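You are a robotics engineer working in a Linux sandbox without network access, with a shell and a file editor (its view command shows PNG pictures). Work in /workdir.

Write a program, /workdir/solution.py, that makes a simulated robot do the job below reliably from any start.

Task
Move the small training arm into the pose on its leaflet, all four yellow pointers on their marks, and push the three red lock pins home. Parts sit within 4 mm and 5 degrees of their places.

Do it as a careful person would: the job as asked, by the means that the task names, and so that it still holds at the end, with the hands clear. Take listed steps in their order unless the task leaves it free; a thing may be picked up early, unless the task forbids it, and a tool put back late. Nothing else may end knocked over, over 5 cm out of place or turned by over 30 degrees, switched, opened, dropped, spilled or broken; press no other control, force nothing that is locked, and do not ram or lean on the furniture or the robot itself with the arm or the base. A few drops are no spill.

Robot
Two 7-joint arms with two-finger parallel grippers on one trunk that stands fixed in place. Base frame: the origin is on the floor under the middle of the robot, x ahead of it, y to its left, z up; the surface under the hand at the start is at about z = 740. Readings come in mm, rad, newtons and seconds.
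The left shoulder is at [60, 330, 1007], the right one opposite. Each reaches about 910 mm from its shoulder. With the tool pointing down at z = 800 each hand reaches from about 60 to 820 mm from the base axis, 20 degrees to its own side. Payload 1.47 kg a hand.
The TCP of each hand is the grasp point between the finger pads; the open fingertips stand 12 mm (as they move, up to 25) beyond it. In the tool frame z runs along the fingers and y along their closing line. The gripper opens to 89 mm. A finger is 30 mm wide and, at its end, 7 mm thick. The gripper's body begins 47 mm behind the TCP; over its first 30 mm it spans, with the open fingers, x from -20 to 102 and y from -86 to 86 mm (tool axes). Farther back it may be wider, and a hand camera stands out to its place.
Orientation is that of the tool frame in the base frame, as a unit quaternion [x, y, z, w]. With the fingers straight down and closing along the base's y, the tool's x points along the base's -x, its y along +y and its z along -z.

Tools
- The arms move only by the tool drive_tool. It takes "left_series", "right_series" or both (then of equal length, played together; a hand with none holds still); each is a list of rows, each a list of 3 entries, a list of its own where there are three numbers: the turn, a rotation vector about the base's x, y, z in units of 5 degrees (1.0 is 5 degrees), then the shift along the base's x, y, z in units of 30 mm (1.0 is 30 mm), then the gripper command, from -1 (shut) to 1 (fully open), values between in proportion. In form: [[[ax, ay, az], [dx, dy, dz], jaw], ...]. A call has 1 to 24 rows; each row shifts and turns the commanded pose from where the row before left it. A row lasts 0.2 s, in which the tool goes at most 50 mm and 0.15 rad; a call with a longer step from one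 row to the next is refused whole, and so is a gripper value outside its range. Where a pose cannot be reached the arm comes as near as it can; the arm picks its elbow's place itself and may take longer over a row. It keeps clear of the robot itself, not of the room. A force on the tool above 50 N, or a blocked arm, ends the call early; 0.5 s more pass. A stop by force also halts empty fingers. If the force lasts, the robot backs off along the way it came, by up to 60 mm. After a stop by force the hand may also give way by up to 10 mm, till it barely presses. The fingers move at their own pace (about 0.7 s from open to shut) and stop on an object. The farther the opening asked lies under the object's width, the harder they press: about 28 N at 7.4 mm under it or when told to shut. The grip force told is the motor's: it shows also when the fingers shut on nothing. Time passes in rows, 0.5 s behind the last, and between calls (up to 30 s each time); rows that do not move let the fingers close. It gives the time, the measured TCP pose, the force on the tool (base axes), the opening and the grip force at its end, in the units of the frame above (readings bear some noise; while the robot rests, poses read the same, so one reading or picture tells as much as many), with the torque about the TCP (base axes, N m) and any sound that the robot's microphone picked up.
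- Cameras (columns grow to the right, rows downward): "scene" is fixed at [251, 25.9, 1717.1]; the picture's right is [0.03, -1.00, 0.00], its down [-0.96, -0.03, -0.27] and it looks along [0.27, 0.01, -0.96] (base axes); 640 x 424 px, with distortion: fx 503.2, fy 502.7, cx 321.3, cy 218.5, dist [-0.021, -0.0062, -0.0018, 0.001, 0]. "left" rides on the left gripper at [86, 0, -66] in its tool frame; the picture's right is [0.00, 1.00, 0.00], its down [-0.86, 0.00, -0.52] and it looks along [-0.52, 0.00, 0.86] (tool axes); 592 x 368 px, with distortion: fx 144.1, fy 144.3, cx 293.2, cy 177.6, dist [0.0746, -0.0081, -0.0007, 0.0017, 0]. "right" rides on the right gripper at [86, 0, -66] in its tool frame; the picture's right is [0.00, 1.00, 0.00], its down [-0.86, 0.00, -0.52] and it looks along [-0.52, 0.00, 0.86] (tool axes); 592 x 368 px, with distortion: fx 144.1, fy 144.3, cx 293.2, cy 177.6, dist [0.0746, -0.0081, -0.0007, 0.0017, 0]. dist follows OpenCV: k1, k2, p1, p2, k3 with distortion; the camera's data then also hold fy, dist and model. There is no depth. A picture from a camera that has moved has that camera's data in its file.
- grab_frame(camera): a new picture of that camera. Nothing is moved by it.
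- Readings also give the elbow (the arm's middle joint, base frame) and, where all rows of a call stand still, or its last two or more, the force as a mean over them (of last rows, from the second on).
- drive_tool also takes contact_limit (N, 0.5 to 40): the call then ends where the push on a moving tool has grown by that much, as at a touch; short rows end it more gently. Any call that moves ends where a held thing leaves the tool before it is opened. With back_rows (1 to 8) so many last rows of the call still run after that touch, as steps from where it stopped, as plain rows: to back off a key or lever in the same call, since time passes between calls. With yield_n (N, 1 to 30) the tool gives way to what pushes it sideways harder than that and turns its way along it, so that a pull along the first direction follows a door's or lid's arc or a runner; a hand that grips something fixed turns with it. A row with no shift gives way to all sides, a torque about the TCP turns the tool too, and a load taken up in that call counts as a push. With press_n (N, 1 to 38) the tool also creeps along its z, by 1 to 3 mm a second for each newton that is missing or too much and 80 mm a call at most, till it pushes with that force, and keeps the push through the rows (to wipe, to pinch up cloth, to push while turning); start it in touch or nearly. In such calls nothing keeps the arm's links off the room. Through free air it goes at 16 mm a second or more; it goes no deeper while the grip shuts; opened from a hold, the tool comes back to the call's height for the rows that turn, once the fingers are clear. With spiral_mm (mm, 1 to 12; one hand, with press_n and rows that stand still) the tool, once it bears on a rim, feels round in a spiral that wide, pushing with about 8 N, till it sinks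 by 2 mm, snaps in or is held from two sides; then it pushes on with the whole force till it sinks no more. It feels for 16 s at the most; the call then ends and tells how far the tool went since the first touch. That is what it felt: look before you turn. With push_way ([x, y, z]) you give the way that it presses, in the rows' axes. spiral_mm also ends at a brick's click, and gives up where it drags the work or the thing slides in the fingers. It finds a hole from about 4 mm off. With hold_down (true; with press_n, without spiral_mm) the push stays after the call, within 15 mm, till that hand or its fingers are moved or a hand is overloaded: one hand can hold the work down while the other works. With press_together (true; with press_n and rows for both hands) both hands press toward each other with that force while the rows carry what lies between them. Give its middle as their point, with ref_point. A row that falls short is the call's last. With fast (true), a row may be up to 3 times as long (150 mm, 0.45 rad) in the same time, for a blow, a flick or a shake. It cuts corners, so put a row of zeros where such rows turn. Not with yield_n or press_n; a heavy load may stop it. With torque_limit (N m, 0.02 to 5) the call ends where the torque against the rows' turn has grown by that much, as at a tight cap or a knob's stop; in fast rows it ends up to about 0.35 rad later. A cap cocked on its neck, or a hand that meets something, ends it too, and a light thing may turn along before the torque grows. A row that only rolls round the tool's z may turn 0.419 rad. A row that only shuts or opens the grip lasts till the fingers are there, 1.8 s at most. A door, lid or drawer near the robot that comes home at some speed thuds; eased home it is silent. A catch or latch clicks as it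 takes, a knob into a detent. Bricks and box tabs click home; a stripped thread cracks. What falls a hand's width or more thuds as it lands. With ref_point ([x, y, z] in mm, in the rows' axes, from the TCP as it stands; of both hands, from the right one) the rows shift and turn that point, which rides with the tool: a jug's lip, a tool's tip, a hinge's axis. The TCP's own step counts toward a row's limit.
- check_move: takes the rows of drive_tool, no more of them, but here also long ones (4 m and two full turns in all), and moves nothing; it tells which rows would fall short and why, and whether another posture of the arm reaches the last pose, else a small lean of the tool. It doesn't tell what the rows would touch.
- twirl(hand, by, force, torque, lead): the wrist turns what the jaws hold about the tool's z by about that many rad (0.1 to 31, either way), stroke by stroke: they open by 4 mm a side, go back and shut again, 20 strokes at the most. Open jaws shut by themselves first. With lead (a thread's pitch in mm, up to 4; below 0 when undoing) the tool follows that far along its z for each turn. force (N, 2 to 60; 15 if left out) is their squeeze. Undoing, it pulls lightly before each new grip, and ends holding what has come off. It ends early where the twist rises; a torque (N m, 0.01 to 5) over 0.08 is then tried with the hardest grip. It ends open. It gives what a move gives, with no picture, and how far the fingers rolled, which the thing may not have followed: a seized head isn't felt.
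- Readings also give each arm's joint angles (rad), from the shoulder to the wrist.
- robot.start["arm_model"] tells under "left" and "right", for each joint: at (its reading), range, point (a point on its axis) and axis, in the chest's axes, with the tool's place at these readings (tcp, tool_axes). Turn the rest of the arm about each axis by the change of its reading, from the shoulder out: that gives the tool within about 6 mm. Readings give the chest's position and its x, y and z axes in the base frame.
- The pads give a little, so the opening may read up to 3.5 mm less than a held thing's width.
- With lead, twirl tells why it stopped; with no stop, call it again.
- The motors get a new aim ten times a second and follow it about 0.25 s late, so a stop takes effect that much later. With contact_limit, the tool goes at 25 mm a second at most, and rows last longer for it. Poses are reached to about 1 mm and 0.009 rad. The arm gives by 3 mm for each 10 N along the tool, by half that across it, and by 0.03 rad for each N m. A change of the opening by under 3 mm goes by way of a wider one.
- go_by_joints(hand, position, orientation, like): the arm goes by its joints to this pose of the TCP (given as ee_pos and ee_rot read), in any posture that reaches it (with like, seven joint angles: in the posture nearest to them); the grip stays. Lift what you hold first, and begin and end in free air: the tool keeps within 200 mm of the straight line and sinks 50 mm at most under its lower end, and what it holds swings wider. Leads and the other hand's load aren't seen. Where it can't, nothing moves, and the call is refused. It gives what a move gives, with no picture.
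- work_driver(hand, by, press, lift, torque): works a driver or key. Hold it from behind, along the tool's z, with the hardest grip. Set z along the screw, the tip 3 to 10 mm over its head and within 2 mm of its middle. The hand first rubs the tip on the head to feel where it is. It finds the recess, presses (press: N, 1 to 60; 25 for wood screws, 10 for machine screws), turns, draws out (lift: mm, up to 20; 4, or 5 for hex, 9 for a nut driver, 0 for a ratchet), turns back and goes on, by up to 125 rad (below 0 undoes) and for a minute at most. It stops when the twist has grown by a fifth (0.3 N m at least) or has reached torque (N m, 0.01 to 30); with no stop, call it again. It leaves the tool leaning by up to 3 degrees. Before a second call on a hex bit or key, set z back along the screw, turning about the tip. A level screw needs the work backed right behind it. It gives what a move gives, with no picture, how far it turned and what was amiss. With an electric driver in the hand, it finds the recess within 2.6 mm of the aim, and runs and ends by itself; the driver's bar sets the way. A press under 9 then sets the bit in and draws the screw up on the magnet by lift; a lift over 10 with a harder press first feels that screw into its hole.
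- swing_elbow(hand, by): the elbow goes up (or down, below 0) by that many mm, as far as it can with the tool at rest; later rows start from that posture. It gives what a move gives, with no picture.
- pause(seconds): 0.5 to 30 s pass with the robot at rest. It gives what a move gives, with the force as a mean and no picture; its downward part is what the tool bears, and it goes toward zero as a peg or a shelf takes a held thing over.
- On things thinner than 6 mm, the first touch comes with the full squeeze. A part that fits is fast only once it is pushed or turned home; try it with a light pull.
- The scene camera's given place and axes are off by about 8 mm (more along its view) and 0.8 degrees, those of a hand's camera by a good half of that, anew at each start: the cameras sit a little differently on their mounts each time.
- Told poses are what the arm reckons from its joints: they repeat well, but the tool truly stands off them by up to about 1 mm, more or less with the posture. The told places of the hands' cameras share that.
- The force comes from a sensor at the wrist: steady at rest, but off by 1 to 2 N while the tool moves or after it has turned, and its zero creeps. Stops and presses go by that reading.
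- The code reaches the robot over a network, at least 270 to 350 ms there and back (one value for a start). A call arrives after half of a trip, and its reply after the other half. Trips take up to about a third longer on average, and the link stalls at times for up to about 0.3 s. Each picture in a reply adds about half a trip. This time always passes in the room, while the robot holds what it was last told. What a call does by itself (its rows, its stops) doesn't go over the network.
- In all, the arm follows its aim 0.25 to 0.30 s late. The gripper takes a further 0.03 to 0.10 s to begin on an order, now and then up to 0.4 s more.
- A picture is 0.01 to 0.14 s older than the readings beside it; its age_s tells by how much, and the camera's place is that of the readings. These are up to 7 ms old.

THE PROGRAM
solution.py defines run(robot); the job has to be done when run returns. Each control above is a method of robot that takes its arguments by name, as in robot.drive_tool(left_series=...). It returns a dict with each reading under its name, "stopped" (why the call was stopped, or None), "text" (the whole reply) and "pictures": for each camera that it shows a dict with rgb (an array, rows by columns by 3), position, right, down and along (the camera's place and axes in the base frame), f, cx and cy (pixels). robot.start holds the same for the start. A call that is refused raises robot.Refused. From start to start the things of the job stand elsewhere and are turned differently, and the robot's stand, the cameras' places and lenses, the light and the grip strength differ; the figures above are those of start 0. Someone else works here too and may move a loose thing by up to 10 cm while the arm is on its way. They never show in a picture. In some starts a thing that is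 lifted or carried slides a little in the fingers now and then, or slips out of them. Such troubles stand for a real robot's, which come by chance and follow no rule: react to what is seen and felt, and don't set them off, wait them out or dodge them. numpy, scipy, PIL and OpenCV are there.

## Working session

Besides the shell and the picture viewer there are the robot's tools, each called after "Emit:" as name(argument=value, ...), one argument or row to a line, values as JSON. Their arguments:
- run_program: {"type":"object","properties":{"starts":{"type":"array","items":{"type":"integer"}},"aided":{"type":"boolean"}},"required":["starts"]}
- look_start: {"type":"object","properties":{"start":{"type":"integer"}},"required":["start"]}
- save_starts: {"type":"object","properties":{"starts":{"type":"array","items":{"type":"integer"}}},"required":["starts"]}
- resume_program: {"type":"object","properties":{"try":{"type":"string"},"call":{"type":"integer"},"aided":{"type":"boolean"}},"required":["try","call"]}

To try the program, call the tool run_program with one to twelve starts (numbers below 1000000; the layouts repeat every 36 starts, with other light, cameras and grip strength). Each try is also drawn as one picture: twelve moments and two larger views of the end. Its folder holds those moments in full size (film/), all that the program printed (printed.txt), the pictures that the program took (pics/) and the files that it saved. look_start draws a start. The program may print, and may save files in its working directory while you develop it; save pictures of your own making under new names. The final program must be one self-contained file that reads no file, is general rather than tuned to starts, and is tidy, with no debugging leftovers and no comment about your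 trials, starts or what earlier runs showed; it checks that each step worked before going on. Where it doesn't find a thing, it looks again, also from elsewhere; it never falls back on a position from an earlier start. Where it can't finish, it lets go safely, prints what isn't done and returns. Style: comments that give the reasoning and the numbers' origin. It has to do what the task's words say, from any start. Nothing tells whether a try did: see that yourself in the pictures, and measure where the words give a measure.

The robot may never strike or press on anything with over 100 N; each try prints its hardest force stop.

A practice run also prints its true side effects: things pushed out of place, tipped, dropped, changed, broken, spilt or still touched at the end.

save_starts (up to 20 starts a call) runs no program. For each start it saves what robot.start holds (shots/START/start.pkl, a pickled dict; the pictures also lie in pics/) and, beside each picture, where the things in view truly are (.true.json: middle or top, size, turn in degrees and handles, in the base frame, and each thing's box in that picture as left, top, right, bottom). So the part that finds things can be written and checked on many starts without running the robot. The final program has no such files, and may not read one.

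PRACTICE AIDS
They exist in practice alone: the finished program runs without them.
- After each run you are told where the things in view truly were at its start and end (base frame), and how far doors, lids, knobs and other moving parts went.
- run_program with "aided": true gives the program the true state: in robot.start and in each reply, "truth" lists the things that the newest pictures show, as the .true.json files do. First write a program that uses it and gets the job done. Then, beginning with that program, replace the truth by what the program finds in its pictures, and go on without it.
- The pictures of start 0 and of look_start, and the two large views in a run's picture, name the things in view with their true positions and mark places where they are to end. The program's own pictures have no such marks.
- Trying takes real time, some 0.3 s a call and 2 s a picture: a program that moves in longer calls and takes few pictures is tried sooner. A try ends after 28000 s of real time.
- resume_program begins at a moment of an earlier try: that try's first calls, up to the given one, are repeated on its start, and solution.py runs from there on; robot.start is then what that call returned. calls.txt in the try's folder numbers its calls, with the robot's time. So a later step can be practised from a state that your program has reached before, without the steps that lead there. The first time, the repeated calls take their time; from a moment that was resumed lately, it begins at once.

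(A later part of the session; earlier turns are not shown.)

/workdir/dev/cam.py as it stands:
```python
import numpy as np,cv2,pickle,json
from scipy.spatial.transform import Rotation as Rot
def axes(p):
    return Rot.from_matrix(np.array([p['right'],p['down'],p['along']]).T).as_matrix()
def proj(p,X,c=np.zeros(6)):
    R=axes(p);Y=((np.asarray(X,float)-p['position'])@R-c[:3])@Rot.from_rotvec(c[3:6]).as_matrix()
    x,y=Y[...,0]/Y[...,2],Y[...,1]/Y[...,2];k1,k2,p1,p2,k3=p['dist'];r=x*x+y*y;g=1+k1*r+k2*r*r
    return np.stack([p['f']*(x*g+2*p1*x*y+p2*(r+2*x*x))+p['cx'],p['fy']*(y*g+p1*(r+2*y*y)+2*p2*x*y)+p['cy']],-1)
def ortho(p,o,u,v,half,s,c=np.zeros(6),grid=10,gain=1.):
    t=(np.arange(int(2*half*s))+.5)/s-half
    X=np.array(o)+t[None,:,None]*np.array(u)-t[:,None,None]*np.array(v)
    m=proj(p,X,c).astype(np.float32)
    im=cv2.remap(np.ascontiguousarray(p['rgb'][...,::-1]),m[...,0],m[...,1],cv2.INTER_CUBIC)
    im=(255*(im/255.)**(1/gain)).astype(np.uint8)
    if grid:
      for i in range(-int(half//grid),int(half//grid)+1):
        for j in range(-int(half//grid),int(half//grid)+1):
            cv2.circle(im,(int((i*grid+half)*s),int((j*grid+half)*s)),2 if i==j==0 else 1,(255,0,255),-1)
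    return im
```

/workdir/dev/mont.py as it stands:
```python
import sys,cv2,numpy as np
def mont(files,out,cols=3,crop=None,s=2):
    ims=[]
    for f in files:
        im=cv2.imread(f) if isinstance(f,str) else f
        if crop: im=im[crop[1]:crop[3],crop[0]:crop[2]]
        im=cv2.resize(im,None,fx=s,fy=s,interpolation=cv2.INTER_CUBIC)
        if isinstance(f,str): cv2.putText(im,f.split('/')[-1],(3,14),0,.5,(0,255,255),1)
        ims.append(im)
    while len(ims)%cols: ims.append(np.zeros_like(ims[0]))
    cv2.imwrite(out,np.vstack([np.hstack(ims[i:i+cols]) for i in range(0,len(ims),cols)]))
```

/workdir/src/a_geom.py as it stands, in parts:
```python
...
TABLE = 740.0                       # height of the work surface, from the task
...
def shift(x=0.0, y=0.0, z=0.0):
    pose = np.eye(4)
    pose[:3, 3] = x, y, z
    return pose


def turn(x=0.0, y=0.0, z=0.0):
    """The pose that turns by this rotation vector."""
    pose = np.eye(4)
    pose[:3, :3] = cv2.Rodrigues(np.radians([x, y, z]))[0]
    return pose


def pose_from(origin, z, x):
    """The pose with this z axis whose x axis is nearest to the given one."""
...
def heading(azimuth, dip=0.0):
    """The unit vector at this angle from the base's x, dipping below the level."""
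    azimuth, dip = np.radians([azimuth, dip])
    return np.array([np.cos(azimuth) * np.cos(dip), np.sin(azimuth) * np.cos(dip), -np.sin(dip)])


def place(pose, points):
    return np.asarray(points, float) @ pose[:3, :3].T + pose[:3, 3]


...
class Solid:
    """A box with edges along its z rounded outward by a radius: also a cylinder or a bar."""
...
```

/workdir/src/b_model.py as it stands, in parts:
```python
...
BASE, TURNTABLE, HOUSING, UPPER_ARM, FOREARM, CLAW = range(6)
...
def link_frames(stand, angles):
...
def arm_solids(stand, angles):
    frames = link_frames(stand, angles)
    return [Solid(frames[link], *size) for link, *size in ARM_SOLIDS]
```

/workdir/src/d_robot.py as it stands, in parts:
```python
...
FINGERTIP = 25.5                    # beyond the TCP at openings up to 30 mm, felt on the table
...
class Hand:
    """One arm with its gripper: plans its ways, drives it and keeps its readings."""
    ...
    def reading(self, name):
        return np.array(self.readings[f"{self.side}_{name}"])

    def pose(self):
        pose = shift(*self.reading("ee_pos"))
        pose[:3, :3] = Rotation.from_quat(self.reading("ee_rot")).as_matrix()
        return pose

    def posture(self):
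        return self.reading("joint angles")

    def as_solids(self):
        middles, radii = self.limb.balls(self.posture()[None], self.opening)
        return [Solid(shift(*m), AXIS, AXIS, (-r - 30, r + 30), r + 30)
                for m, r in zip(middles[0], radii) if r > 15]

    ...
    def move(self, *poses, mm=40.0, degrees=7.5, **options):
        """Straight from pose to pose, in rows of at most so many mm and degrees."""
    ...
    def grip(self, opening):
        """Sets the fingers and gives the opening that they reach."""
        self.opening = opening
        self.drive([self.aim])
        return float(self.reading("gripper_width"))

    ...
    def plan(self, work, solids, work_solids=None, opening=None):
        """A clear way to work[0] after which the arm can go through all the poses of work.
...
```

```bash
cd /workdir && cat src/d_robot.py dev/push.py dev/e5.py
```

```text
# ---------------------------------------------------------------- the robot's arms

FULL_OPENING = 89.0                 # from the task
FINGERTIP = 25.5                    # beyond the TCP at openings up to 30 mm, felt on the table
LENS = np.array([86.0, 0.0, -66.0])  # the hand camera in the tool frame, from the task

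# Balls (x, y, z, radius; tool frame) that cover the hand's outline as a camera sees it from the
# side: gripper body, flange with its knob, last link, the box on the back, the camera's stalk.
HAND_BALLS = np.array([
    (0, 27, -72, 27), (0, -27, -72, 27), (0, 0, -72, 27), (0, 18, -105, 34), (0, -18, -105, 34),
    (0, 0, -140, 46), (0, 0, -177, 43), (0, -45, -166, 14), (0, 0, -215, 43), (0, 0, -255, 45),
    (-44, 0, -94, 21), (-44, 0, -110, 21), (60, 0, -110, 12), (94, 0, -84, 25)], float)


def finger_balls(opening):
    """Balls round the fingers' ends (the first eight), their knuckles and their levers."""
    side = opening / 2
    tip = np.interp(opening, [30, 55, FULL_OPENING], [FINGERTIP, 22.5, 12.5])
    ends = [(x, s * (side + out), tip - back, r) for out, back, r in ((3.5, 6, 6), (6, 22, 8))
            for x in (-9, 9) for s in (-1, 1)]
    levers = [(0, s * (side + out), tip - back, r)
              for out, back, r in ((10, 48, 16), (41, 75, 13)) for s in (-1, 1)]
    return np.array(ends + levers, float)


def rotations(axis, angles):
    cross = np.cross(np.eye(3), axis)
    angles = angles[:, None, None]
    return np.eye(3) + np.sin(angles) * cross + (1 - np.cos(angles)) * (cross @ cross)


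class Limb:
    """Kinematics of one robot arm, for many postures (rows of 7 angles in rad) at once."""

    def __init__(self, start, side):
        model = start["arm_model"][side]
        axes = np.array(start["chest axes"])
        chest = pose_from(start["chest position"], axes[2], axes[0])
        tool_axes = np.array(model["tool_axes"])
        self.known_at = np.array(model["at"])
        self.low, self.high = np.array(model["range"]).T
        self.points = place(chest, model["point"])
        self.axes = unit(model["axis"]) @ chest[:3, :3].T
        self.tool = chest @ pose_from(model["tcp"], tool_axes[2], tool_axes[0])
        # The rolling joints of the two arms count opposite ways.
        self.sense = np.where(np.arange(7) % 2, 1.0, np.sign(self.axes[0, 2]))

    def forward(self, q):
        """The tool's poses, and a point on each joint's axis with that axis."""
        count = len(q)
        spin, way = np.tile(np.eye(3), (count, 1, 1)), np.zeros((count, 3))
        points, axes = np.empty((2, count, 7, 3))
        for j in range(7):
            points[:, j] = spin @ self.points[j] + way
            axes[:, j] = spin @ self.axes[j]
            spin = spin @ rotations(self.axes[j], q[:, j] - self.known_at[j])
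            way = points[:, j] - spin @ self.points[j]
        poses = np.tile(np.eye(4), (count, 1, 1))
        poses[:, :3, :3], poses[:, :3, 3] = spin, way
        return poses @ self.tool, points, axes

    def toward(self, q, goals, rounds):
        """Postures for the goals by the least joint motion, which is how drive_tool picks them.

        Also gives what is left of the way, in mm, with 1 rad counted as 300 mm.
        """
        for done in range(rounds + 1):
            poses, points, axes = self.forward(q)
            spin = Rotation.from_matrix(goals[:, :3, :3] @ poses[:, :3, :3].transpose(0, 2, 1))
            error = np.hstack([(goals[:, :3, 3] - poses[:, :3, 3]) / 300, spin.as_rotvec()])
            if done == rounds:
                return q, 300 * np.linalg.norm(error, axis=1)
            slope = np.concatenate([np.cross(axes, poses[:, None, :3, 3] - points) / 300, axes], 2)
            square = slope.transpose(0, 2, 1) @ slope + 1e-3 * np.eye(6)
            change = (slope @ np.linalg.solve(square, error[..., None]))[..., 0]
            change /= np.maximum(1, np.abs(change).max(1, keepdims=True) / 0.4)
            q = np.clip(q + change, self.low, self.high)

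    def seeds(self, goal):
        """Rough postures for a goal: the elbow up, the wrist straight or rolled either way."""
        wrist = place(goal, [0, 0, -247]) - self.points[0]
        bearing = np.arctan2(wrist[1], wrist[0])
        wrists = [(0, 0.6, 0), (0, 0.6, 2), (0, 0.6, -2), (2, 1, -2), (-2, 1, 2)]
        return np.array([(bearing, 0.3, 0, 2.0, *w) for w in wrists]) * self.sense

    def slack(self, q):
        """How far (rad) the postures are from a joint's end, a stretched or a folded elbow."""
        ends = np.minimum(q - self.low, self.high - q).min(-1)
        # The arm is straight at 0.4 rad of the elbow; past 3.0 the wrist meets the shoulder.
        return np.minimum(ends, np.minimum(q[..., 3] - 0.5, 3.0 - q[..., 3]))

    def balls(self, q, opening):
        """Middles and radii of balls that cover the fingers, the hand and the arm."""
        poses, points, axes = self.forward(q)
        hand = np.vstack([finger_balls(opening), HAND_BALLS])
        middles = hand[:, :3] @ poses[:, :3, :3].transpose(0, 2, 1) + poses[:, None, :3, 3]
        elbow, wrist = points[:, 3], points[:, 5]
        back = axes[:, 4] * np.sign(np.sum(axes[:, 4] * (elbow - wrist), 1, keepdims=True))
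        arm = [(wrist + 30 * axes[:, 5], 45), (wrist - 30 * axes[:, 5], 45),
               (wrist + 70 * back, 55), (wrist + 150 * back, 55),
               ((wrist + 150 * back + elbow) / 2, 85), (elbow, 95)]
        middles = np.concatenate([middles, np.stack([m for m, _ in arm], 1)], 1)
        return middles, np.concatenate([hand[:, 3], [r for _, r in arm]])


class Hand:
    """One arm with its gripper: plans its ways, drives it and keeps its readings."""

    WAY_STEPS = 24                  # poses at which a way through free air is checked
    # A way may bow upward, or up and back toward the robot, to pass round things.
    BOWS = np.array([(0, 0, 0), (0, 0, 70), (-70, 0, 40), (-110, 0, 130)], float)

    def __init__(self, robot, side, readings):
        self.robot, self.side, self.readings = robot, side, readings
        self.limb = Limb(robot.start, side)
        self.aim = self.pose()      # rows count from the commanded pose, not the measured one
        self.opening = FULL_OPENING

    def reading(self, name):
        return np.array(self.readings[f"{self.side}_{name}"])

    def pose(self):
        pose = shift(*self.reading("ee_pos"))
        pose[:3, :3] = Rotation.from_quat(self.reading("ee_rot")).as_matrix()
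        return pose

    def posture(self):
        return self.reading("joint angles")

    def as_solids(self):
        middles, radii = self.limb.balls(self.posture()[None], self.opening)
        return [Solid(shift(*m), AXIS, AXIS, (-r - 30, r + 30), r + 30)
                for m, r in zip(middles[0], radii) if r > 15]

    def drive(self, poses, **options):
        """One row for each pose. Gives why the robot stopped, or None."""
        jaw = 2 * self.opening / FULL_OPENING - 1
        for first in range(0, len(poses), 24):
            rows, aim = [], self.aim
            for pose in poses[first:first + 24]:
                way, spin = step_between(aim, pose)
                rows.append([(spin / 5).tolist(), (way / 30).tolist(), jaw])
                aim = pose
            reply = self.robot.drive_tool(**{f"{self.side}_series": rows}, **options)
            self.readings.update(reply)
            way, spin = step_between(aim, self.pose())
            stopped = reply["stopped"]
            if not stopped and "press_n" not in options and (
                    np.linalg.norm(way) > 8 or np.linalg.norm(spin) > 4):
                stopped = "the arm fell short"
            self.aim = self.pose() if stopped or "press_n" in options else aim
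            if stopped:
                return stopped
        return None

    def move(self, *poses, mm=40.0, degrees=7.5, **options):
        """Straight from pose to pose, in rows of at most so many mm and degrees."""
        fine, lengths = [self.aim], [0.0]
        for pose in poses:
            way, spin = step_between(fine[-1], pose)
            length = max(np.linalg.norm(way) / mm, np.linalg.norm(spin) / degrees, 1e-6)
            count = int(np.ceil(10 * length))
            fine += blend(fine[-1], pose, count)
            lengths += [length / count] * count
        covered = np.cumsum(lengths)
        marks = np.linspace(0, covered[-1], int(np.ceil(covered[-1])) + 1)[1:]
        return self.drive([fine[np.abs(covered - mark).argmin()] for mark in marks], **options)

    def grip(self, opening):
        """Sets the fingers and gives the opening that they reach."""
        self.opening = opening
        self.drive([self.aim])
        return float(self.reading("gripper_width"))

    def clearance(self, q, solids, opening, first_ball=0):
        """The least gap between the solids and the arm, for postures q[..., 7]."""
        middles, radii = self.limb.balls(q.reshape(-1, 7), opening)
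        gaps = distance_to(solids, middles[:, first_ball:]) - radii[first_ball:]
        # The arm's own column, 130 mm thick, counts for all but the balls at the elbow.
        column = Solid(shift(*self.limb.points[0]), AXIS, AXIS, (-270, 60), 75)
        own = column.distance(middles[:, :-3]) - radii[:-3]
        return np.minimum(gaps.min(1), own.min(1)).reshape(q.shape[:-1])

    def rehearse(self, q, paths):
        """The postures along paths[n, step] from q[n], and the least slack on each path."""
        postures, slack = [], np.full(len(q), np.inf)
        # An arm that starts near an end may stay as near to it while it gets away.
        credit = np.maximum(0, 0.25 - self.limb.slack(q))
        for step in range(paths.shape[1]):
            before = q
            q, miss = self.limb.toward(q, paths[:, step], 2)
            smooth = (miss < 3) & (np.abs(q - before).max(1) < 0.6)
            slack = np.minimum(slack, np.where(smooth, self.limb.slack(q) + credit, -1))
            credit = credit * 0.8
            postures.append(q)
        return np.stack(postures, 1), slack

    def ways_to(self, goal):
        """Ways to try: straight, or as the joints would go to each posture that fits the goal."""
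        q = self.posture()
        seeds = np.vstack([q, self.limb.seeds(goal)])
        ends, miss = self.limb.toward(seeds, np.tile(goal, (len(seeds), 1, 1)), 16)
        parts = np.arange(1, self.WAY_STEPS + 1)[:, None] / self.WAY_STEPS
        ways, taken = [], []
        for end in ends[miss < 1]:
            if all(np.abs(end - other).max() > 0.7 for other in taken):
                taken.append(end)
                ways.append(self.limb.forward(q + parts * (end - q))[0])
        if not ways:
            return np.empty((0, self.WAY_STEPS, 4, 4))
        ways = np.array(ways + [blend(self.aim, goal, self.WAY_STEPS)])
        ways[:, -1] = goal
        bowed = np.repeat(ways[None], len(self.BOWS), 0)
        bowed[..., :3, 3] += self.BOWS[:, None, None] * np.sin(np.pi * parts)
        return bowed.reshape(-1, self.WAY_STEPS, 4, 4)

    def plan(self, work, solids, work_solids=None, opening=None):
        """A clear way to work[0] after which the arm can go through all the poses of work.

        During the work the fingers' ends may touch things; the rest of the arm keeps off
        work_solids. Gives None where there is no such way.
        """
        opening = self.opening if opening is None else opening
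        ways = self.ways_to(work[0])
        if not len(ways):
            return None
        start = np.tile(self.posture(), (len(ways), 1))
        steps = [pose for a, b in zip(work, work[1:]) for pose in blend(a, b, 2)] or work
        paths = np.concatenate([ways, np.tile(steps, (len(ways), 1, 1, 1))], 1)
        postures, slack = self.rehearse(start, paths)
        able = slack > 0.15
        if not able.any():
            return None
        ways, postures, slack = ways[able], postures[able], slack[able]
        gaps = self.clearance(postures[:, :self.WAY_STEPS], solids, opening)
        work_gap = self.clearance(postures[:, self.WAY_STEPS:],
                                  solids if work_solids is None else work_solids, opening, 8).min(1)
        # 20 mm of air on the way, less only where its two ends themselves have less.
        count = np.arange(self.WAY_STEPS)
        gap_now = self.clearance(start[0], solids, opening)
        needed = np.minimum(20, np.minimum(gap_now - 2 + count, gaps[:, -1:] - 2 + count[::-1]))
        clear = (gaps >= needed).all(1) & (gaps[:, -1] > 3) & (work_gap > 3)
        if not clear.any():
            return None
        travel = np.abs(np.diff(postures, axis=1)).max(2).sum(1)
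        elbow = self.limb.forward(postures[:, -1])[1][:, 3, 2]
        cost = (travel + 15 * np.maximum(0, 0.55 - slack) + 0.15 * np.maximum(0, 25 - work_gap)
                - elbow / 100)
        return list(ways[np.where(clear, cost, np.inf).argmin()])


def tool_turn(azimuth,dip,roll=0):
    return pose_from([0,0,0],heading(azimuth,dip),heading(azimuth,dip-90))@turn(z=roll)
def view_pose(target,az,dip,dist,off=20,roll=0):
    "off: angle of the target from the optical axis, away from the fingers"
    P=tool_turn(az,dip,roll);ray=np.array([np.sin(np.radians(off-31)),0,np.cos(np.radians(off-31))])
    return shift(*target)@P@shift(*-(LENS+dist*ray))
def front(x,depth,lean,roll): return shift(x,0,depth)@turn(y=lean)@turn(z=roll)@shift(z=-FINGERTIP)
def rim(ang,roll): return turn(z=ang)@pose_from([17+FINGERTIP,0,0],[-1,0,0],[0,1,0])@turn(z=roll)
GRIPS=[[(FOREARM,rim(a,r),55) for a in (165,180,150,195) for r in (0,180)]+[(CLAW,front(42,6,l,r),45) for l in (0,20) for r in (180,0)],
 [(UPPER_ARM,front(53,-5,l,r),45) for l in (-30,-20) for r in (0,180)],
 [(FOREARM,front(58,0,l,r),45) for l in (25,10) for r in (180,0)],
 [(CLAW,front(42,6,l,r),45) for l in (0,-15,15) for r in (180,0)]]
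def at(stand,ang,j,a,link,G):
    A=np.array(ang,float);A[j]=a;return link_frames(stand,A)[link]@G
def gwork(stand,ang,j,goal,link,G):
    W=[at(stand,ang,j,a,link,G) for a in np.linspace(ang[j],goal,int(abs(goal-ang[j])/8)+2)]
    return [W[0]@shift(z=-45)]+W+[W[-1]@shift(z=-45)]
import pickle
np.set_printoptions(precision=2,suppress=True,linewidth=200)
def truth(r):
    n={t['name']:t for t in r['truth']}
    return [n[k]['now'] if k in n else None for k in ['training arm turntable','blue upper arm','green forearm','orange claw']]
def run(robot):
    h=Hand(robot,'right',dict(robot.start));log=[]
    TB=Solid(np.eye(4),(-500,2000),(-2000,2000),(0,TABLE))
    def snap(c='right'):
        r=robot.grab_frame(camera=c);r['pose']=h.pose();r['opening']=h.reading('gripper_width');log.append((c,r));pickle.dump(log,open('log.pkl','wb'));return r
    def say(n): print(n,h.readings['time_s'],h.posture(),h.reading('ft_force'),h.pose()[:3,3]-h.aim[:3,3],truth(h.readings),(h.readings['stopped'] or '')[:60])
    stand=[625,-165,0,0];ang=np.array([40,43,-96,45.])
    for j,goal in [(0,0),(1,80),(2,-50),(3,-55)]:
        for i,(link,G,op) in enumerate(GRIPS[j]):
            work=gwork(stand,ang,j,goal,link,G)
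            S=arm_solids(stand,ang)
            w=h.plan(work,S+[TB],S[:4]+[TB],op)
            if w is not None: break
        h.opening=op
        print(i,h.move(*w));say('pre');snap();h.move(work[1],contact_limit=5);say('in');print(h.grip(10));say('grip')
        n=len(work)//2
        h.move(*work[2:n],mm=6,degrees=4);say('half')
        h.move(*work[n:-1],mm=6,degrees=4);say('short');aim=goal
        for i in range(4):
            e=goal-truth(snap())[j]
            if abs(e)<.3: break
            aim+=e;h.move(at(stand,ang,j,aim,link,G),mm=2);say('trim')
        h.grip(op);h.move(work[-1]);say('out');ang=np.array(truth(snap()))
    h.grip(89)
    for a in [([605,-60,995],25,25,150,15,90),([605,-60,995],25,20,105,25,100),([605,-120,950],25,35,190,15,110),([605,-145,945],20,25,120,25,120),([605,-160,860],20,35,130,15,110),([605,-160,880],45,25,170,30,0),([605,-140,900],5,45,170,15,130),([580,-200,800],20,65,150,25,0),([570,-222,795],45,70,125,25,0)]:
        w=h.plan([view_pose(*a)],arm_solids(stand,ang)+[TB])
        if w is None: print('no',a);continue
        h.move(*w);say('view');snap()
    snap('scene')
    # pin: x along the pin from head to tip
    for c,az in [([492,135],57)]:
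        P=pose_from([*c,TABLE+FINGERTIP+1],-UP,-heading(az))@shift(12)
        h.opening=36
        w=h.plan([P@shift(z=-70),P],arm_solids(stand,ang)+[TB]);h.move(*w);say('above');snap()
        h.move(P@shift(z=-25));snap()
        h.move(P@shift(z=4),mm=2,contact_limit=3);say('touch');print(h.pose()[:3,3]);h.move(h.pose()@shift(z=-1.5));print(h.pose()[:3,3]);snap()
        print(h.grip(0),h.pose()[:3,3]);say('grip');snap();h.move(P@shift(z=-50));snap()
        print([t for t in h.readings['truth'] if t['name']=='lock pin'],h.pose())
```

```bash
cd /workdir/dev && python -c "
from mont import *
P='../runs/009_start0/pics/'
mont([P+f'{n:03d}_right.png' for n in (60,62,64,67)],'/tmp/a.png',2,None,1.6)
"
```

```text
(no output)
```

View /tmp/a.png

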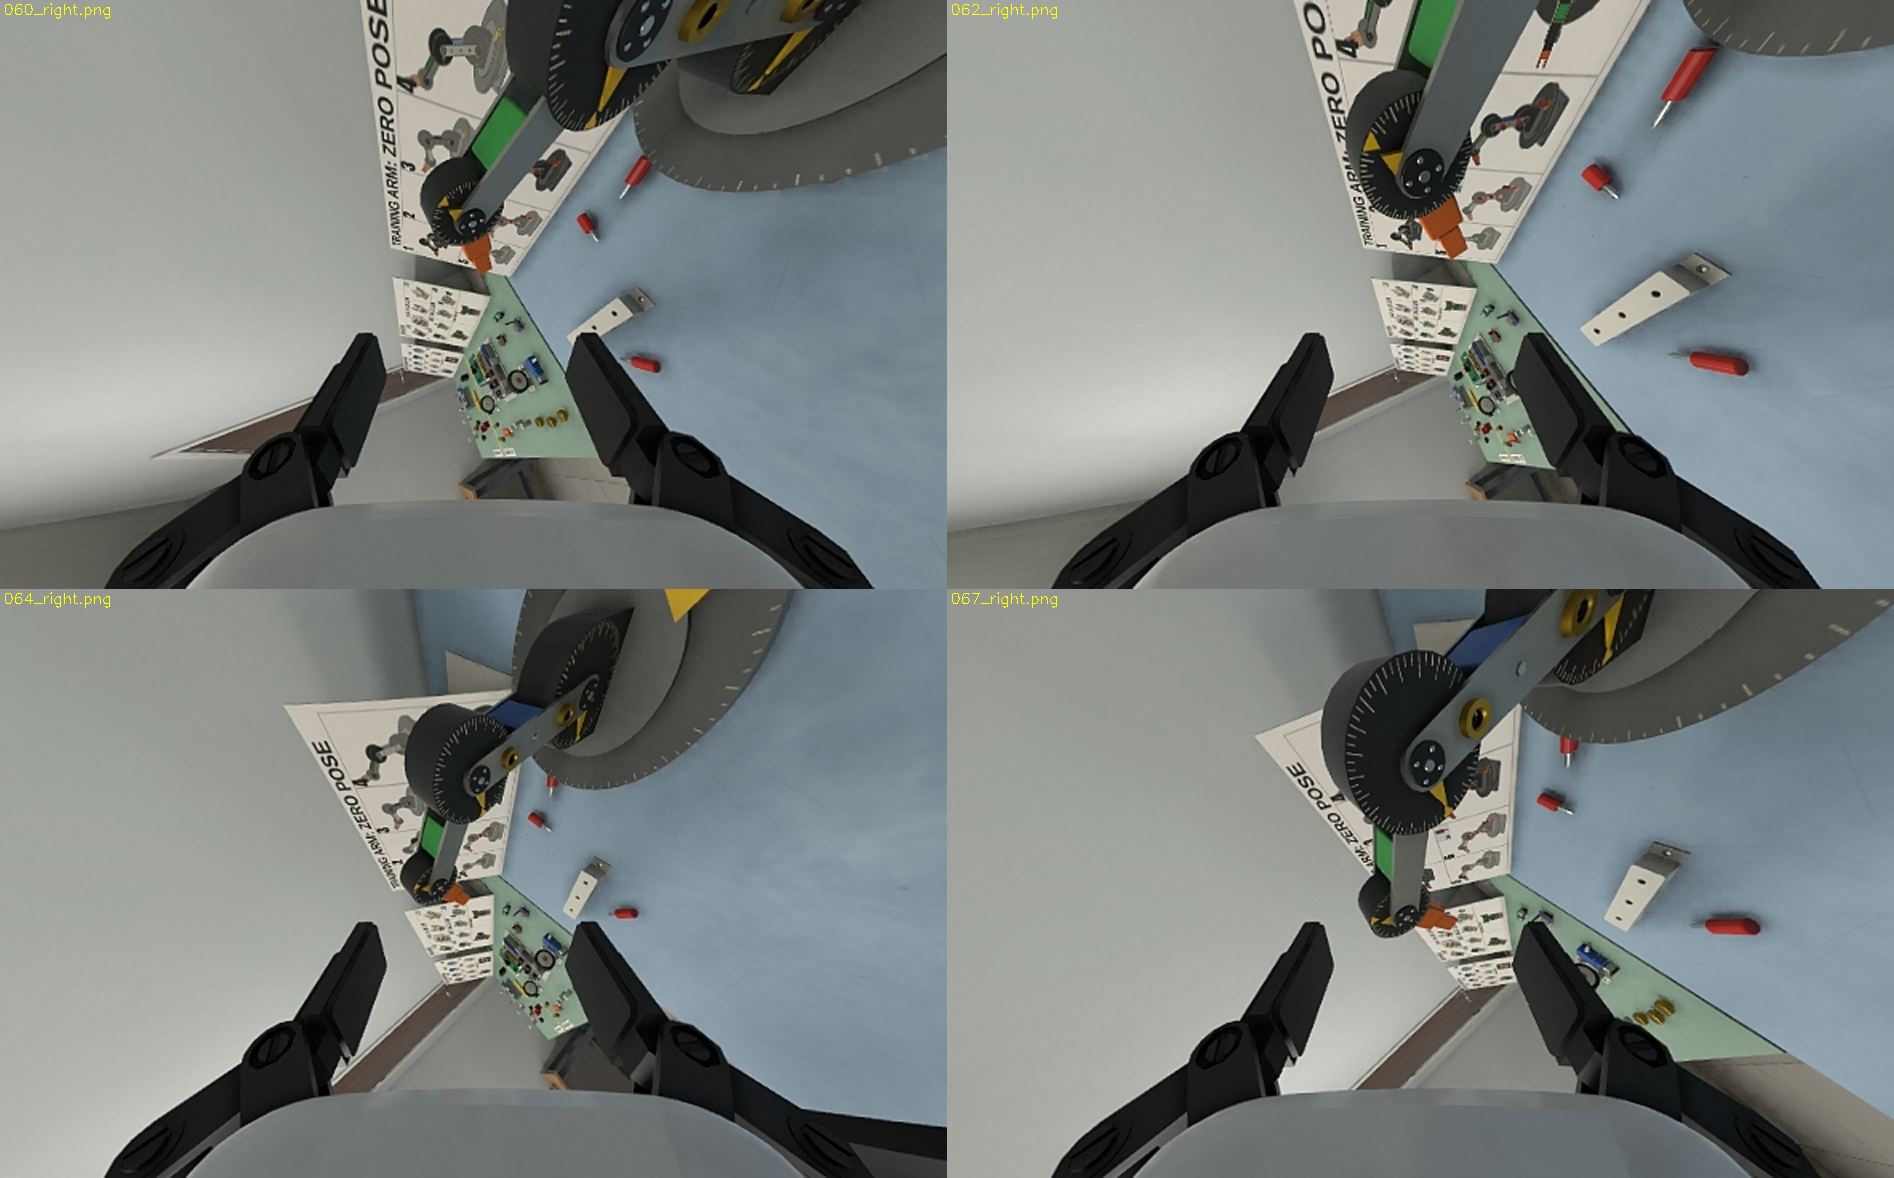

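View /workdir/start0/pics/000_scene.png

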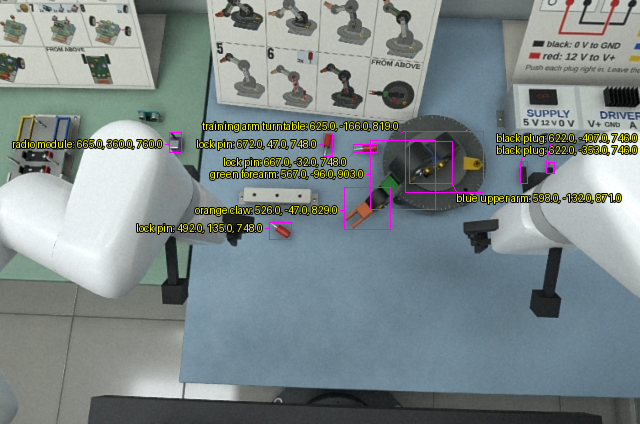

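```bash
cd /workdir/dev && cat > o1.py <<'E'
from sim import *
from cam import *
from mont import *
L=pickle.load(open('../runs/009_start0/log.pkl','rb'))
c=np.load('c0.npy');print(c,len(L))
F=link_frames([625,-165,0,0],[.6,80.4,-50.1,-55.1])
ims=[]
for i,k,z,half in [(12,5,-11,40),(13,5,-11,40),(15,5,-11,40),(17,4,-16,50),(18,3,-16,50),(19,3,-16,50)]:
    p=L[i][1]['pictures']['right']
    f=F[k]
    ims.append(ortho(p,place(f,[0,0,z]),-f[:3,0],f[:3,1],half,300/half,c,gain=1.5))
mont(ims,'/tmp/a.png',3,None,1)
E
python o1.py
```

```text
[-4.82  0.55  0.45 -0.    0.01  0.01] 23
```

View /tmp/a.png

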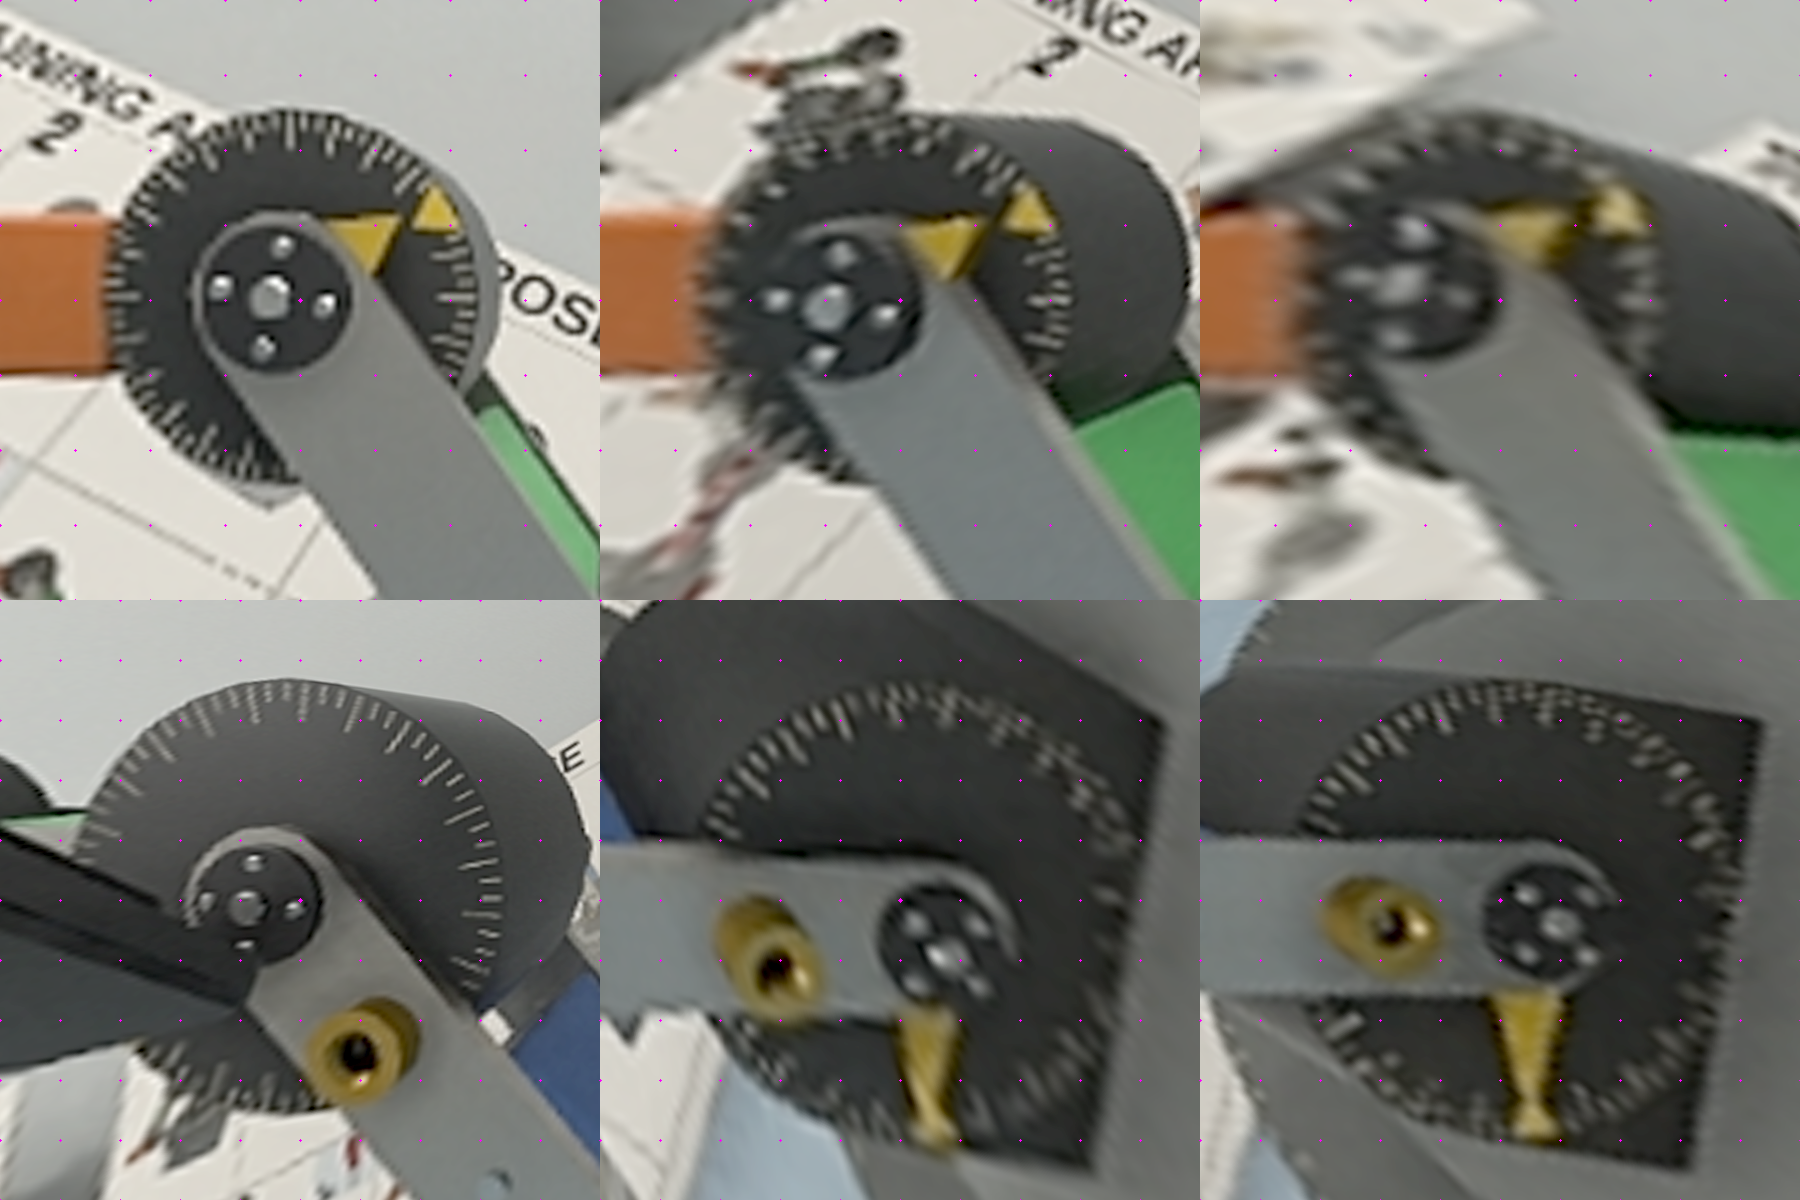

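```bash
cd /workdir && sed -n 52,62p runs/009_start0/calls.txt | cut -c1-150; python - <<'E'
import json,pickle,numpy as np
t=json.load(open('shots/0/pics/000_scene.true.json'))['things']
for x in t:
    if x['name'] in('lock pin','leaflet') or 'rack' in x['name']: print(x)
d=pickle.load(open('shots/0/start.pkl','rb'))
print(d['arm_model']['right']['range']);print([k for k in d])
import os
for s in range(24):
    t=json.load(open(f'shots/{s}/pics/000_scene.true.json'))['things'];n={x['name']:x for x in t}
    b=np.array(n['training arm turntable']['pivot'][:2]);P={}
    for c in('scene','left','right'):
        for x in json.load(open(f'shots/{s}/pics/000_{c}.true.json'))['things']:
            if x['name']=='lock pin':P[tuple(x['centre'][:2])]=x['yaw']
    print(s,b,[(*(np.array(k)-b).astype(int).tolist(),round(v)) for k,v in P.items()])
E
```

```text
52 91.0 s drive_tool
53 91.3 s grab_frame
54 97.2 s drive_tool
55 103.0 s drive_tool
56 103.3 s grab_frame
57 107.9 s drive_tool
58 108.2 s grab_frame
59 114.5 s drive_tool
60 116.4 s drive_tool
61 116.7 s grab_frame
62 122.7 s drive_tool
{'name': 'lock pin', 'centre': [672.0, 47.0, 748.0], 'size': [16.0, 16.0, 48.0], 'yaw': 81.0, 'tilt': 90, 'foot_top_z': [740.0, 756.0], 'box': [323, 133, 332, 156]}
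{'name': 'lock pin', 'centre': [492.0, 135.0, 748.0], 'size': [16.0, 16.0, 48.0], 'yaw': -33.0, 'tilt': 90, 'foot_top_z': [740.0, 756.0], 'box': [269, 222, 291, 239]}
{'name': 'lock pin', 'centre': [667.0, -32.0, 748.0], 'size': [16.0, 16.0, 48.0], 'yaw': 7.0, 'tilt': 90, 'foot_top_z': [740.0, 756.0], 'box': [353, 144, 377, 152]}
[[-3.05433, 3.05433], [-2.02458, 2.05949], [-3.05433, 3.05433], [-0.05236, 3.15905], [-3.05433, 3.05433], [-1.65806, 3.10669], [-3.05433, 3.05433]]
['stopped', 'text', 'time_s', 'left_ee_pos', 'left_ee_rot', 'left_ft_force', 'left_wrist_torque', 'left_gripper_width', 'left_finger_force', 'left_joint angles', 'left_elbow', 'right_ee_pos', 'right_ee_rot', 'right_ft_force', 'right_wrist_torque', 'right_gripper_width', 'right_finger_force', 'right_joint angles', 'right_elbow', 'chest position', 'chest axes', 'pictures', 'arm_model']
0 [ 625. -165.] [(47, 212, 81), (-133, 300, -33), (42, 133, 7)]
1 [ 675. -115.] [(16, 396, -35), (-195, 383, 146), (-75, 410, 168)]
2 [625. -65.] [(-152, 351, 178), (-56, 176, -155), (43, 357, -38)]
3 [ 625. -215.] [(-11, 197, 177), (64, 302, 148), (-93, 167, 158)]
4 [ 675. -165.] [(-122, 52, 62), (31, 338, 55), (9, 423, -168)]
5 [ 625. -165.] [(38, 415, -58), (-11, 183, 166), (-138, 178, -31)]
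6 [ 675. -215.] [(-124, 110, -49), (40, 391, -33), (-15, 286, -4)]
7 [ 675. -365.] [(-121, 269, -78), (-28, 322, -155), (-108, 177, -87)]
8 [ 725. -215.] [(21, 369, 75), (-180, 246, 109), (-110, 206, -119)]
9 [ 625. -215.] [(27, 342, 125), (-249, 363, 8), (-71, 180, 52)]
10 [ 675. -265.] [(8, 332, 22), (-118, 181, 85), (-14, 163, -77)]
11 [625. -65.] [(-92, 132, -116), (134, 386, 101), (-163, 390, -9)]
12 [ 675. -215.] [(-179, 266, 131), (-198, 145, 40), (-119, 179, 10)]
13 [ 625. -215.] [(4, 199, -178), (-180, 95, 111), (-167, 145, 108)]
14 [ 675. -165.] [(-137, 56, -124), (-153, 327, 84), (42, 344, -75)]
15 [ 625. -115.] [(15, 326, 165), (-149, 288, 74), (-145, 359, 154)]
16 [ 675. -165.] [(-187, 160, 165), (-120, 102, 86), (6, 349, 102)]
17 [ 675. -115.] [(-19, 174, -56), (-118, 424, -122), (57, 228, -156)]
18 [ 625. -115.] [(-145, 299, 62), (-75, 190, -77), (59, 235, -42)]
19 [625. -65.] [(-9, 168, 87), (-125, 230, 169), (60, 237, -11)]
20 [ 675. -365.] [(8, 321, -34), (-12, 130, 3), (-144, 212, 54)]
21 [ 625. -115.] [(-6, 392, -110), (-225, 166, 59), (4, 185, 41)]
22 [ 625. -115.] [(-198, 126, 164), (-195, 375, -115), (-129, 361, 140)]
23 [ 725. -215.] [(-103, 182, 88), (-120, 407, -118), (-152, 234, 167)]
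```

```bash
cd /workdir && sed -n 44,48p runs/009_start0/calls.txt && cat > dev/e6.py <<'E'
import pickle
np.set_printoptions(precision=2,suppress=True,linewidth=200)
def truth(r):
    n={t['name']:t for t in r['truth']}
    return [n[k]['now'] if k in n else None for k in ['training arm turntable','blue upper arm','green forearm','orange claw']]
def pgrasp(th):
    "tool in pin frame: origin head's front, x to the tip, z up"
    return shift(-13,0,-7+15*abs(np.sin(np.radians(th))))@turn(y=180-th)@shift(z=-FINGERTIP)
def run(robot):
    if 'arm_model' not in robot.start: robot.start['arm_model']=pickle.load(open('/workdir/shots/0/start.pkl','rb'))['arm_model']
    R=dict(robot.start);h=Hand(robot,'right',R);l=Hand(robot,'left',R);log=[]
    TB=Solid(np.eye(4),(-500,2000),(-2000,2000),(0,TABLE))
    def snap(c='right'):
        r=robot.grab_frame(camera=c);r['pose']=h.pose();r['opening']=h.reading('gripper_width');log.append((c,r));pickle.dump(log,open('log.pkl','wb'));return r
    def say(n): print(n,R['time_s'],h.reading('ft_force'),h.pose()[:3,3],truth(R),(R['stopped'] or '')[:60],R.get('sound'))
    def pins(): print([(t['centre'],t['yaw'],t['tilt']) for t in R['truth'] if t['name']=='lock pin'])
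    stand=[625,-165,0,0];ang=np.array([.6,80.4,-50.1,-55.1]);F=link_frames(stand,ang)
    S=arm_solids(stand,ang)+[TB]
    l.move(shift(-50,200,0)@l.aim)
    h.move(*h.plan([pose_from([400,-100,950],heading(45,70),heading(45))],S))
    c,az=[492,135],57
    P=shift(*c,TABLE+8)@turn(z=az)@shift(4);G=pgrasp(15);T=P@G
    h.opening=36
    w=h.plan([shift(z=70)@T,T],S+l.as_solids());h.move(*w);say('above');print(h.posture());snap()
    h.move(shift(z=20)@T);snap()
    h.move(shift(z=-4)@T,mm=2,contact_limit=3);say('touch');print(T[:3,3]);h.move(shift(z=1.5)@h.pose());say('up');snap()
    print(h.grip(0));say('grip');T=h.pose();G=np.linalg.inv(P)@T;print(G);snap();pins();h.move(shift(z=70)@T);snap();pins()
    B=F[UPPER_ARM]@pose_from([28,0,-26],[1,0,0],[0,0,1])
    for roll in(45,30,60,80,15):
        H=B@turn(x=roll)
        w=h.plan([H@shift(-60)@G,H@G],S)
        if w: break
    print(roll);h.move(*w);say('pre');snap();h.move(H@shift(-28)@G);snap();pins();say('near')
    h.move(H@shift(5)@G,mm=2,contact_limit=4);say('in');print(np.linalg.inv(H)@h.pose()@np.linalg.inv(G));snap();pins();print(R['text'])
    h.move(H@shift(10)@G,mm=2,contact_limit=12);say('in');print(np.linalg.inv(H)@h.pose()@np.linalg.inv(G));snap();pins();print(R['text'])
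    h.move(H@shift(0)@G,mm=2);say('relax')
    h.grip(36);say('open');snap();h.move(H@shift(-60)@G);say('out');snap();pins()
E
cat src/a_geom.py src/b_model.py src/d_robot.py dev/push.py dev/e6.py > solution.py
```

```text
44 80.7 s grab_frame
45 82.4 s drive_tool
46 84.5 s drive_tool
47 84.9 s grab_frame
48 86.4 s drive_tool
```

Emit:
resume_program(
  try="009_start0",
  call=46,
  aided=true,
)

```text
start 0: the program ran to its end; ended at 130 s after 27 calls; force stops 0; side effects: none; picture: runs/010_start0/film.png
truly, at the start (base frame, mm): lock pin middle [672.0, 47.0, 748.0], turned 81.0 degrees; lock pin middle [492.0, 135.0, 748.0], turned -33.0 degrees; lock pin middle [667.0, -32.0, 748.0], turned 7.0 degrees; green forearm middle [567.0, -96.0, 903.0], turned to -96.0 degrees (shut -105.0, open 20.0); blue upper arm middle [598.0, -132.0, 871.0], turned to 43.0 degrees (shut 30.0, open 120.0); orange claw middle [526.0, -47.0, 829.0], turned to 45.0 degrees (shut -80.0, open 80.0); training arm turntable middle [625.0, -166.0, 819.0], turned to 40.0 degrees (shut -60.0, open 60.0); brass thumb nut middle [455.0, 385.0, 748.0], turned 90.0 degrees; black lead middle [525.0, -380.0, 743.0]; blue gear motor middle [555.0, 385.0, 751.0], turned -90.0 degrees; brass thumb nut middle [449.0, 445.0, 748.0], turned 90.0 degrees; black plug middle [622.0, -353.0, 746.0], turned -90.0 degrees; rover wheel middle [556.0, 465.0, 771.0], turned -180.0 degrees; radio module middle [665.0, 360.0, 760.0], turned -88.0 degrees; brass thumb nut middle [455.0, 505.0, 748.0], turned 90.0 degrees; black plug middle [622.0, -407.0, 746.0], turned -90.0 degrees
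truly, at the end (base frame, mm): lock pin middle [672.0, 47.0, 748.0], turned 81.0 degrees; lock pin middle [587.0, -159.0, 859.0], turned -90.0 degrees; lock pin middle [667.0, -32.0, 748.0], turned 7.0 degrees; blue upper arm middle [625.0, -153.0, 889.0], turned to 78.4 degrees (shut 30.0, open 120.0); training arm turntable middle [624.0, -166.0, 819.0], turned to 0.6 degrees (shut -60.0, open 60.0); green forearm middle [625.0, -133.0, 949.0], turned to -50.3 degrees (shut -105.0, open 20.0); orange claw middle [624.0, -45.0, 987.0], turned to -55.2 degrees (shut -80.0, open 80.0); black plug middle [622.0, -353.0, 746.0], turned -90.0 degrees; black lead middle [525.0, -380.0, 743.0]; black plug middle [622.0, -407.0, 746.0], turned -90.0 degrees; brass thumb nut middle [449.0, 445.0, 748.0], turned 90.0 degrees; brass thumb nut middle [455.0, 385.0, 748.0], turned 90.0 degrees; brass thumb nut middle [455.0, 505.0, 748.0], turned 90.0 degrees; rover wheel middle [556.0, 465.0, 771.0], turned -180.0 degrees; red plug middle [622.0, -463.0, 746.0], turned -90.0 degrees; spacer sleeve middle [460.0, 580.0, 754.0], turned 90.0 degrees
truly, parts that move: green forearm turns from -105 (shut) to 20 (open) degrees: -96 at the start, -96.1 to -49.9 on the way, -50.3 at the end; blue upper arm turns from 30 (shut) to 120 (open) degrees: 43 at the start, 42.9 to 80.4 on the way, 78.4 at the end; orange claw turns from -80 (shut) to 80 (open) degrees: 45 at the start, -55.2 to 45 on the way, -55.2 at the end; training arm turntable turns from -60 (shut) to 60 (open) degrees: 40 at the start, -0 to 40.2 on the way, 0.6 at the end
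eft_wrist_torque: [0.01, -0.01, -0.01]
left_gripper_width: 88.7
left_finger_force: 0.1
left_joint angles: [0.614, -0.768, -0.642, 2.363, -0.433, 1.447, -2.965]
left_elbow: [-62.9, 456.0, 1246.9]
right_ee_pos: [568.9, -172.4, 875.7]
right_ee_rot: [0.033, 0.946, 0.299, 0.123]
right_ft_force: [0.4, 1.6, -0.5]
right_wrist_torque: [0.05, 0.03, 0.09]
right_gripper_width: 15.7
right_finger_force: 28.0
right_joint angles: [0.583, 0.202, -0.438, 2.213, 1.154, 0.686, 2.466]
right_elbow: [160.1, -289.9, 1284.0]
right joints allow a turn about the tool's z of: [0.524, -5.585]
chest position: [-0.1, 0.2, 1007.0]
chest axes: [[1.0, 0.0, 0.0], [0.0, 1.0, 0.0], [0.0, 0.0, 1.0]]
stopped in row 12 (right hand): the force on the tool changed by as much as was asked; the commanded pose now lies on the row's line, as far along as the tool got
in 122.5 [-0.9  2.5  0.2] [ 570.3 -172.7  876.1] [0.6, 80.3, -50.2, -55.2] stopped in row 5 (right hand): the force on the tool changed None
[[ 1.   -0.01  0.01 -9.16]
 [ 0.01  1.   -0.01  1.13]
 [-0.01  0.01  1.   -0.16]
 [ 0.    0.    0.    1.  ]]
[([672.0, 47.0, 748.0], 81.0, 90), ([585.0, -160.0, 860.0], -89.0, 90), ([667.0, -32.0, 748.0], 7.0, 90)]
time_s: 122.5
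left_ee_pos: [360.5, 413.6, 1028.5]
left_ee_rot: [0.0, 1.0, 0.0, 0.001]
left_ft_force: [0.3, 0.0, 0.1]
left_wrist_torque: [0.0, 0.04, -0.01]
left_gripper_width: 88.7
left_finger_force: 0.2
left_joint angles: [0.614, -0.768, -0.642, 2.363, -0.433, 1.447, -2.965]
left_elbow: [-62.9, 456.0, 1246.9]
right_ee_pos: [570.3, -172.7, 876.1]
right_ee_rot: [0.03, 0.945, 0.303, 0.118]
right_ft_force: [-0.9, 2.5, 0.2]
right_wrist_torque: [0.02, -0.01, 0.1]
right_gripper_width: 15.7
right_finger_force: 27.4
right_joint angles: [0.574, 0.213, -0.438, 2.201, 1.147, 0.709, 2.468]
right_elbow: [163.0, -290.0, 1283.1]
right joints allow a turn about the tool's z of: [0.524, -5.585]
chest position: [-0.1, 0.3, 1007.0]
chest axes: [[1.0, 0.0, 0.0], [0.0, 1.0, -0.0001], [0.0, 0.0001, 1.0]]
stopped in row 5 (right hand): the force on the tool changed by as much as was asked; the commanded pose now lies on the row's line, as far along as the tool got
relax 124.9 [-18.5   0.9   8.2] [ 571.6 -171.8  875.5] [0.6, 79.2, -50.2, -55.2]  None
open 127.0 [-0.2  0.   0.3] [ 572.1 -171.5  875.3] [0.6, 78.4, -50.3, -55.2]  None
out 129.0 [0.1 0.2 0.1] [ 518.9 -174.1  875. ] [0.6, 78.4, -50.3, -55.2]  None
[([672.0, 47.0, 748.0], 81.0, 90), ([587.0, -159.0, 859.0], -90.0, 91), ([667.0, -32.0, 748.0], 7.0, 90)]
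```

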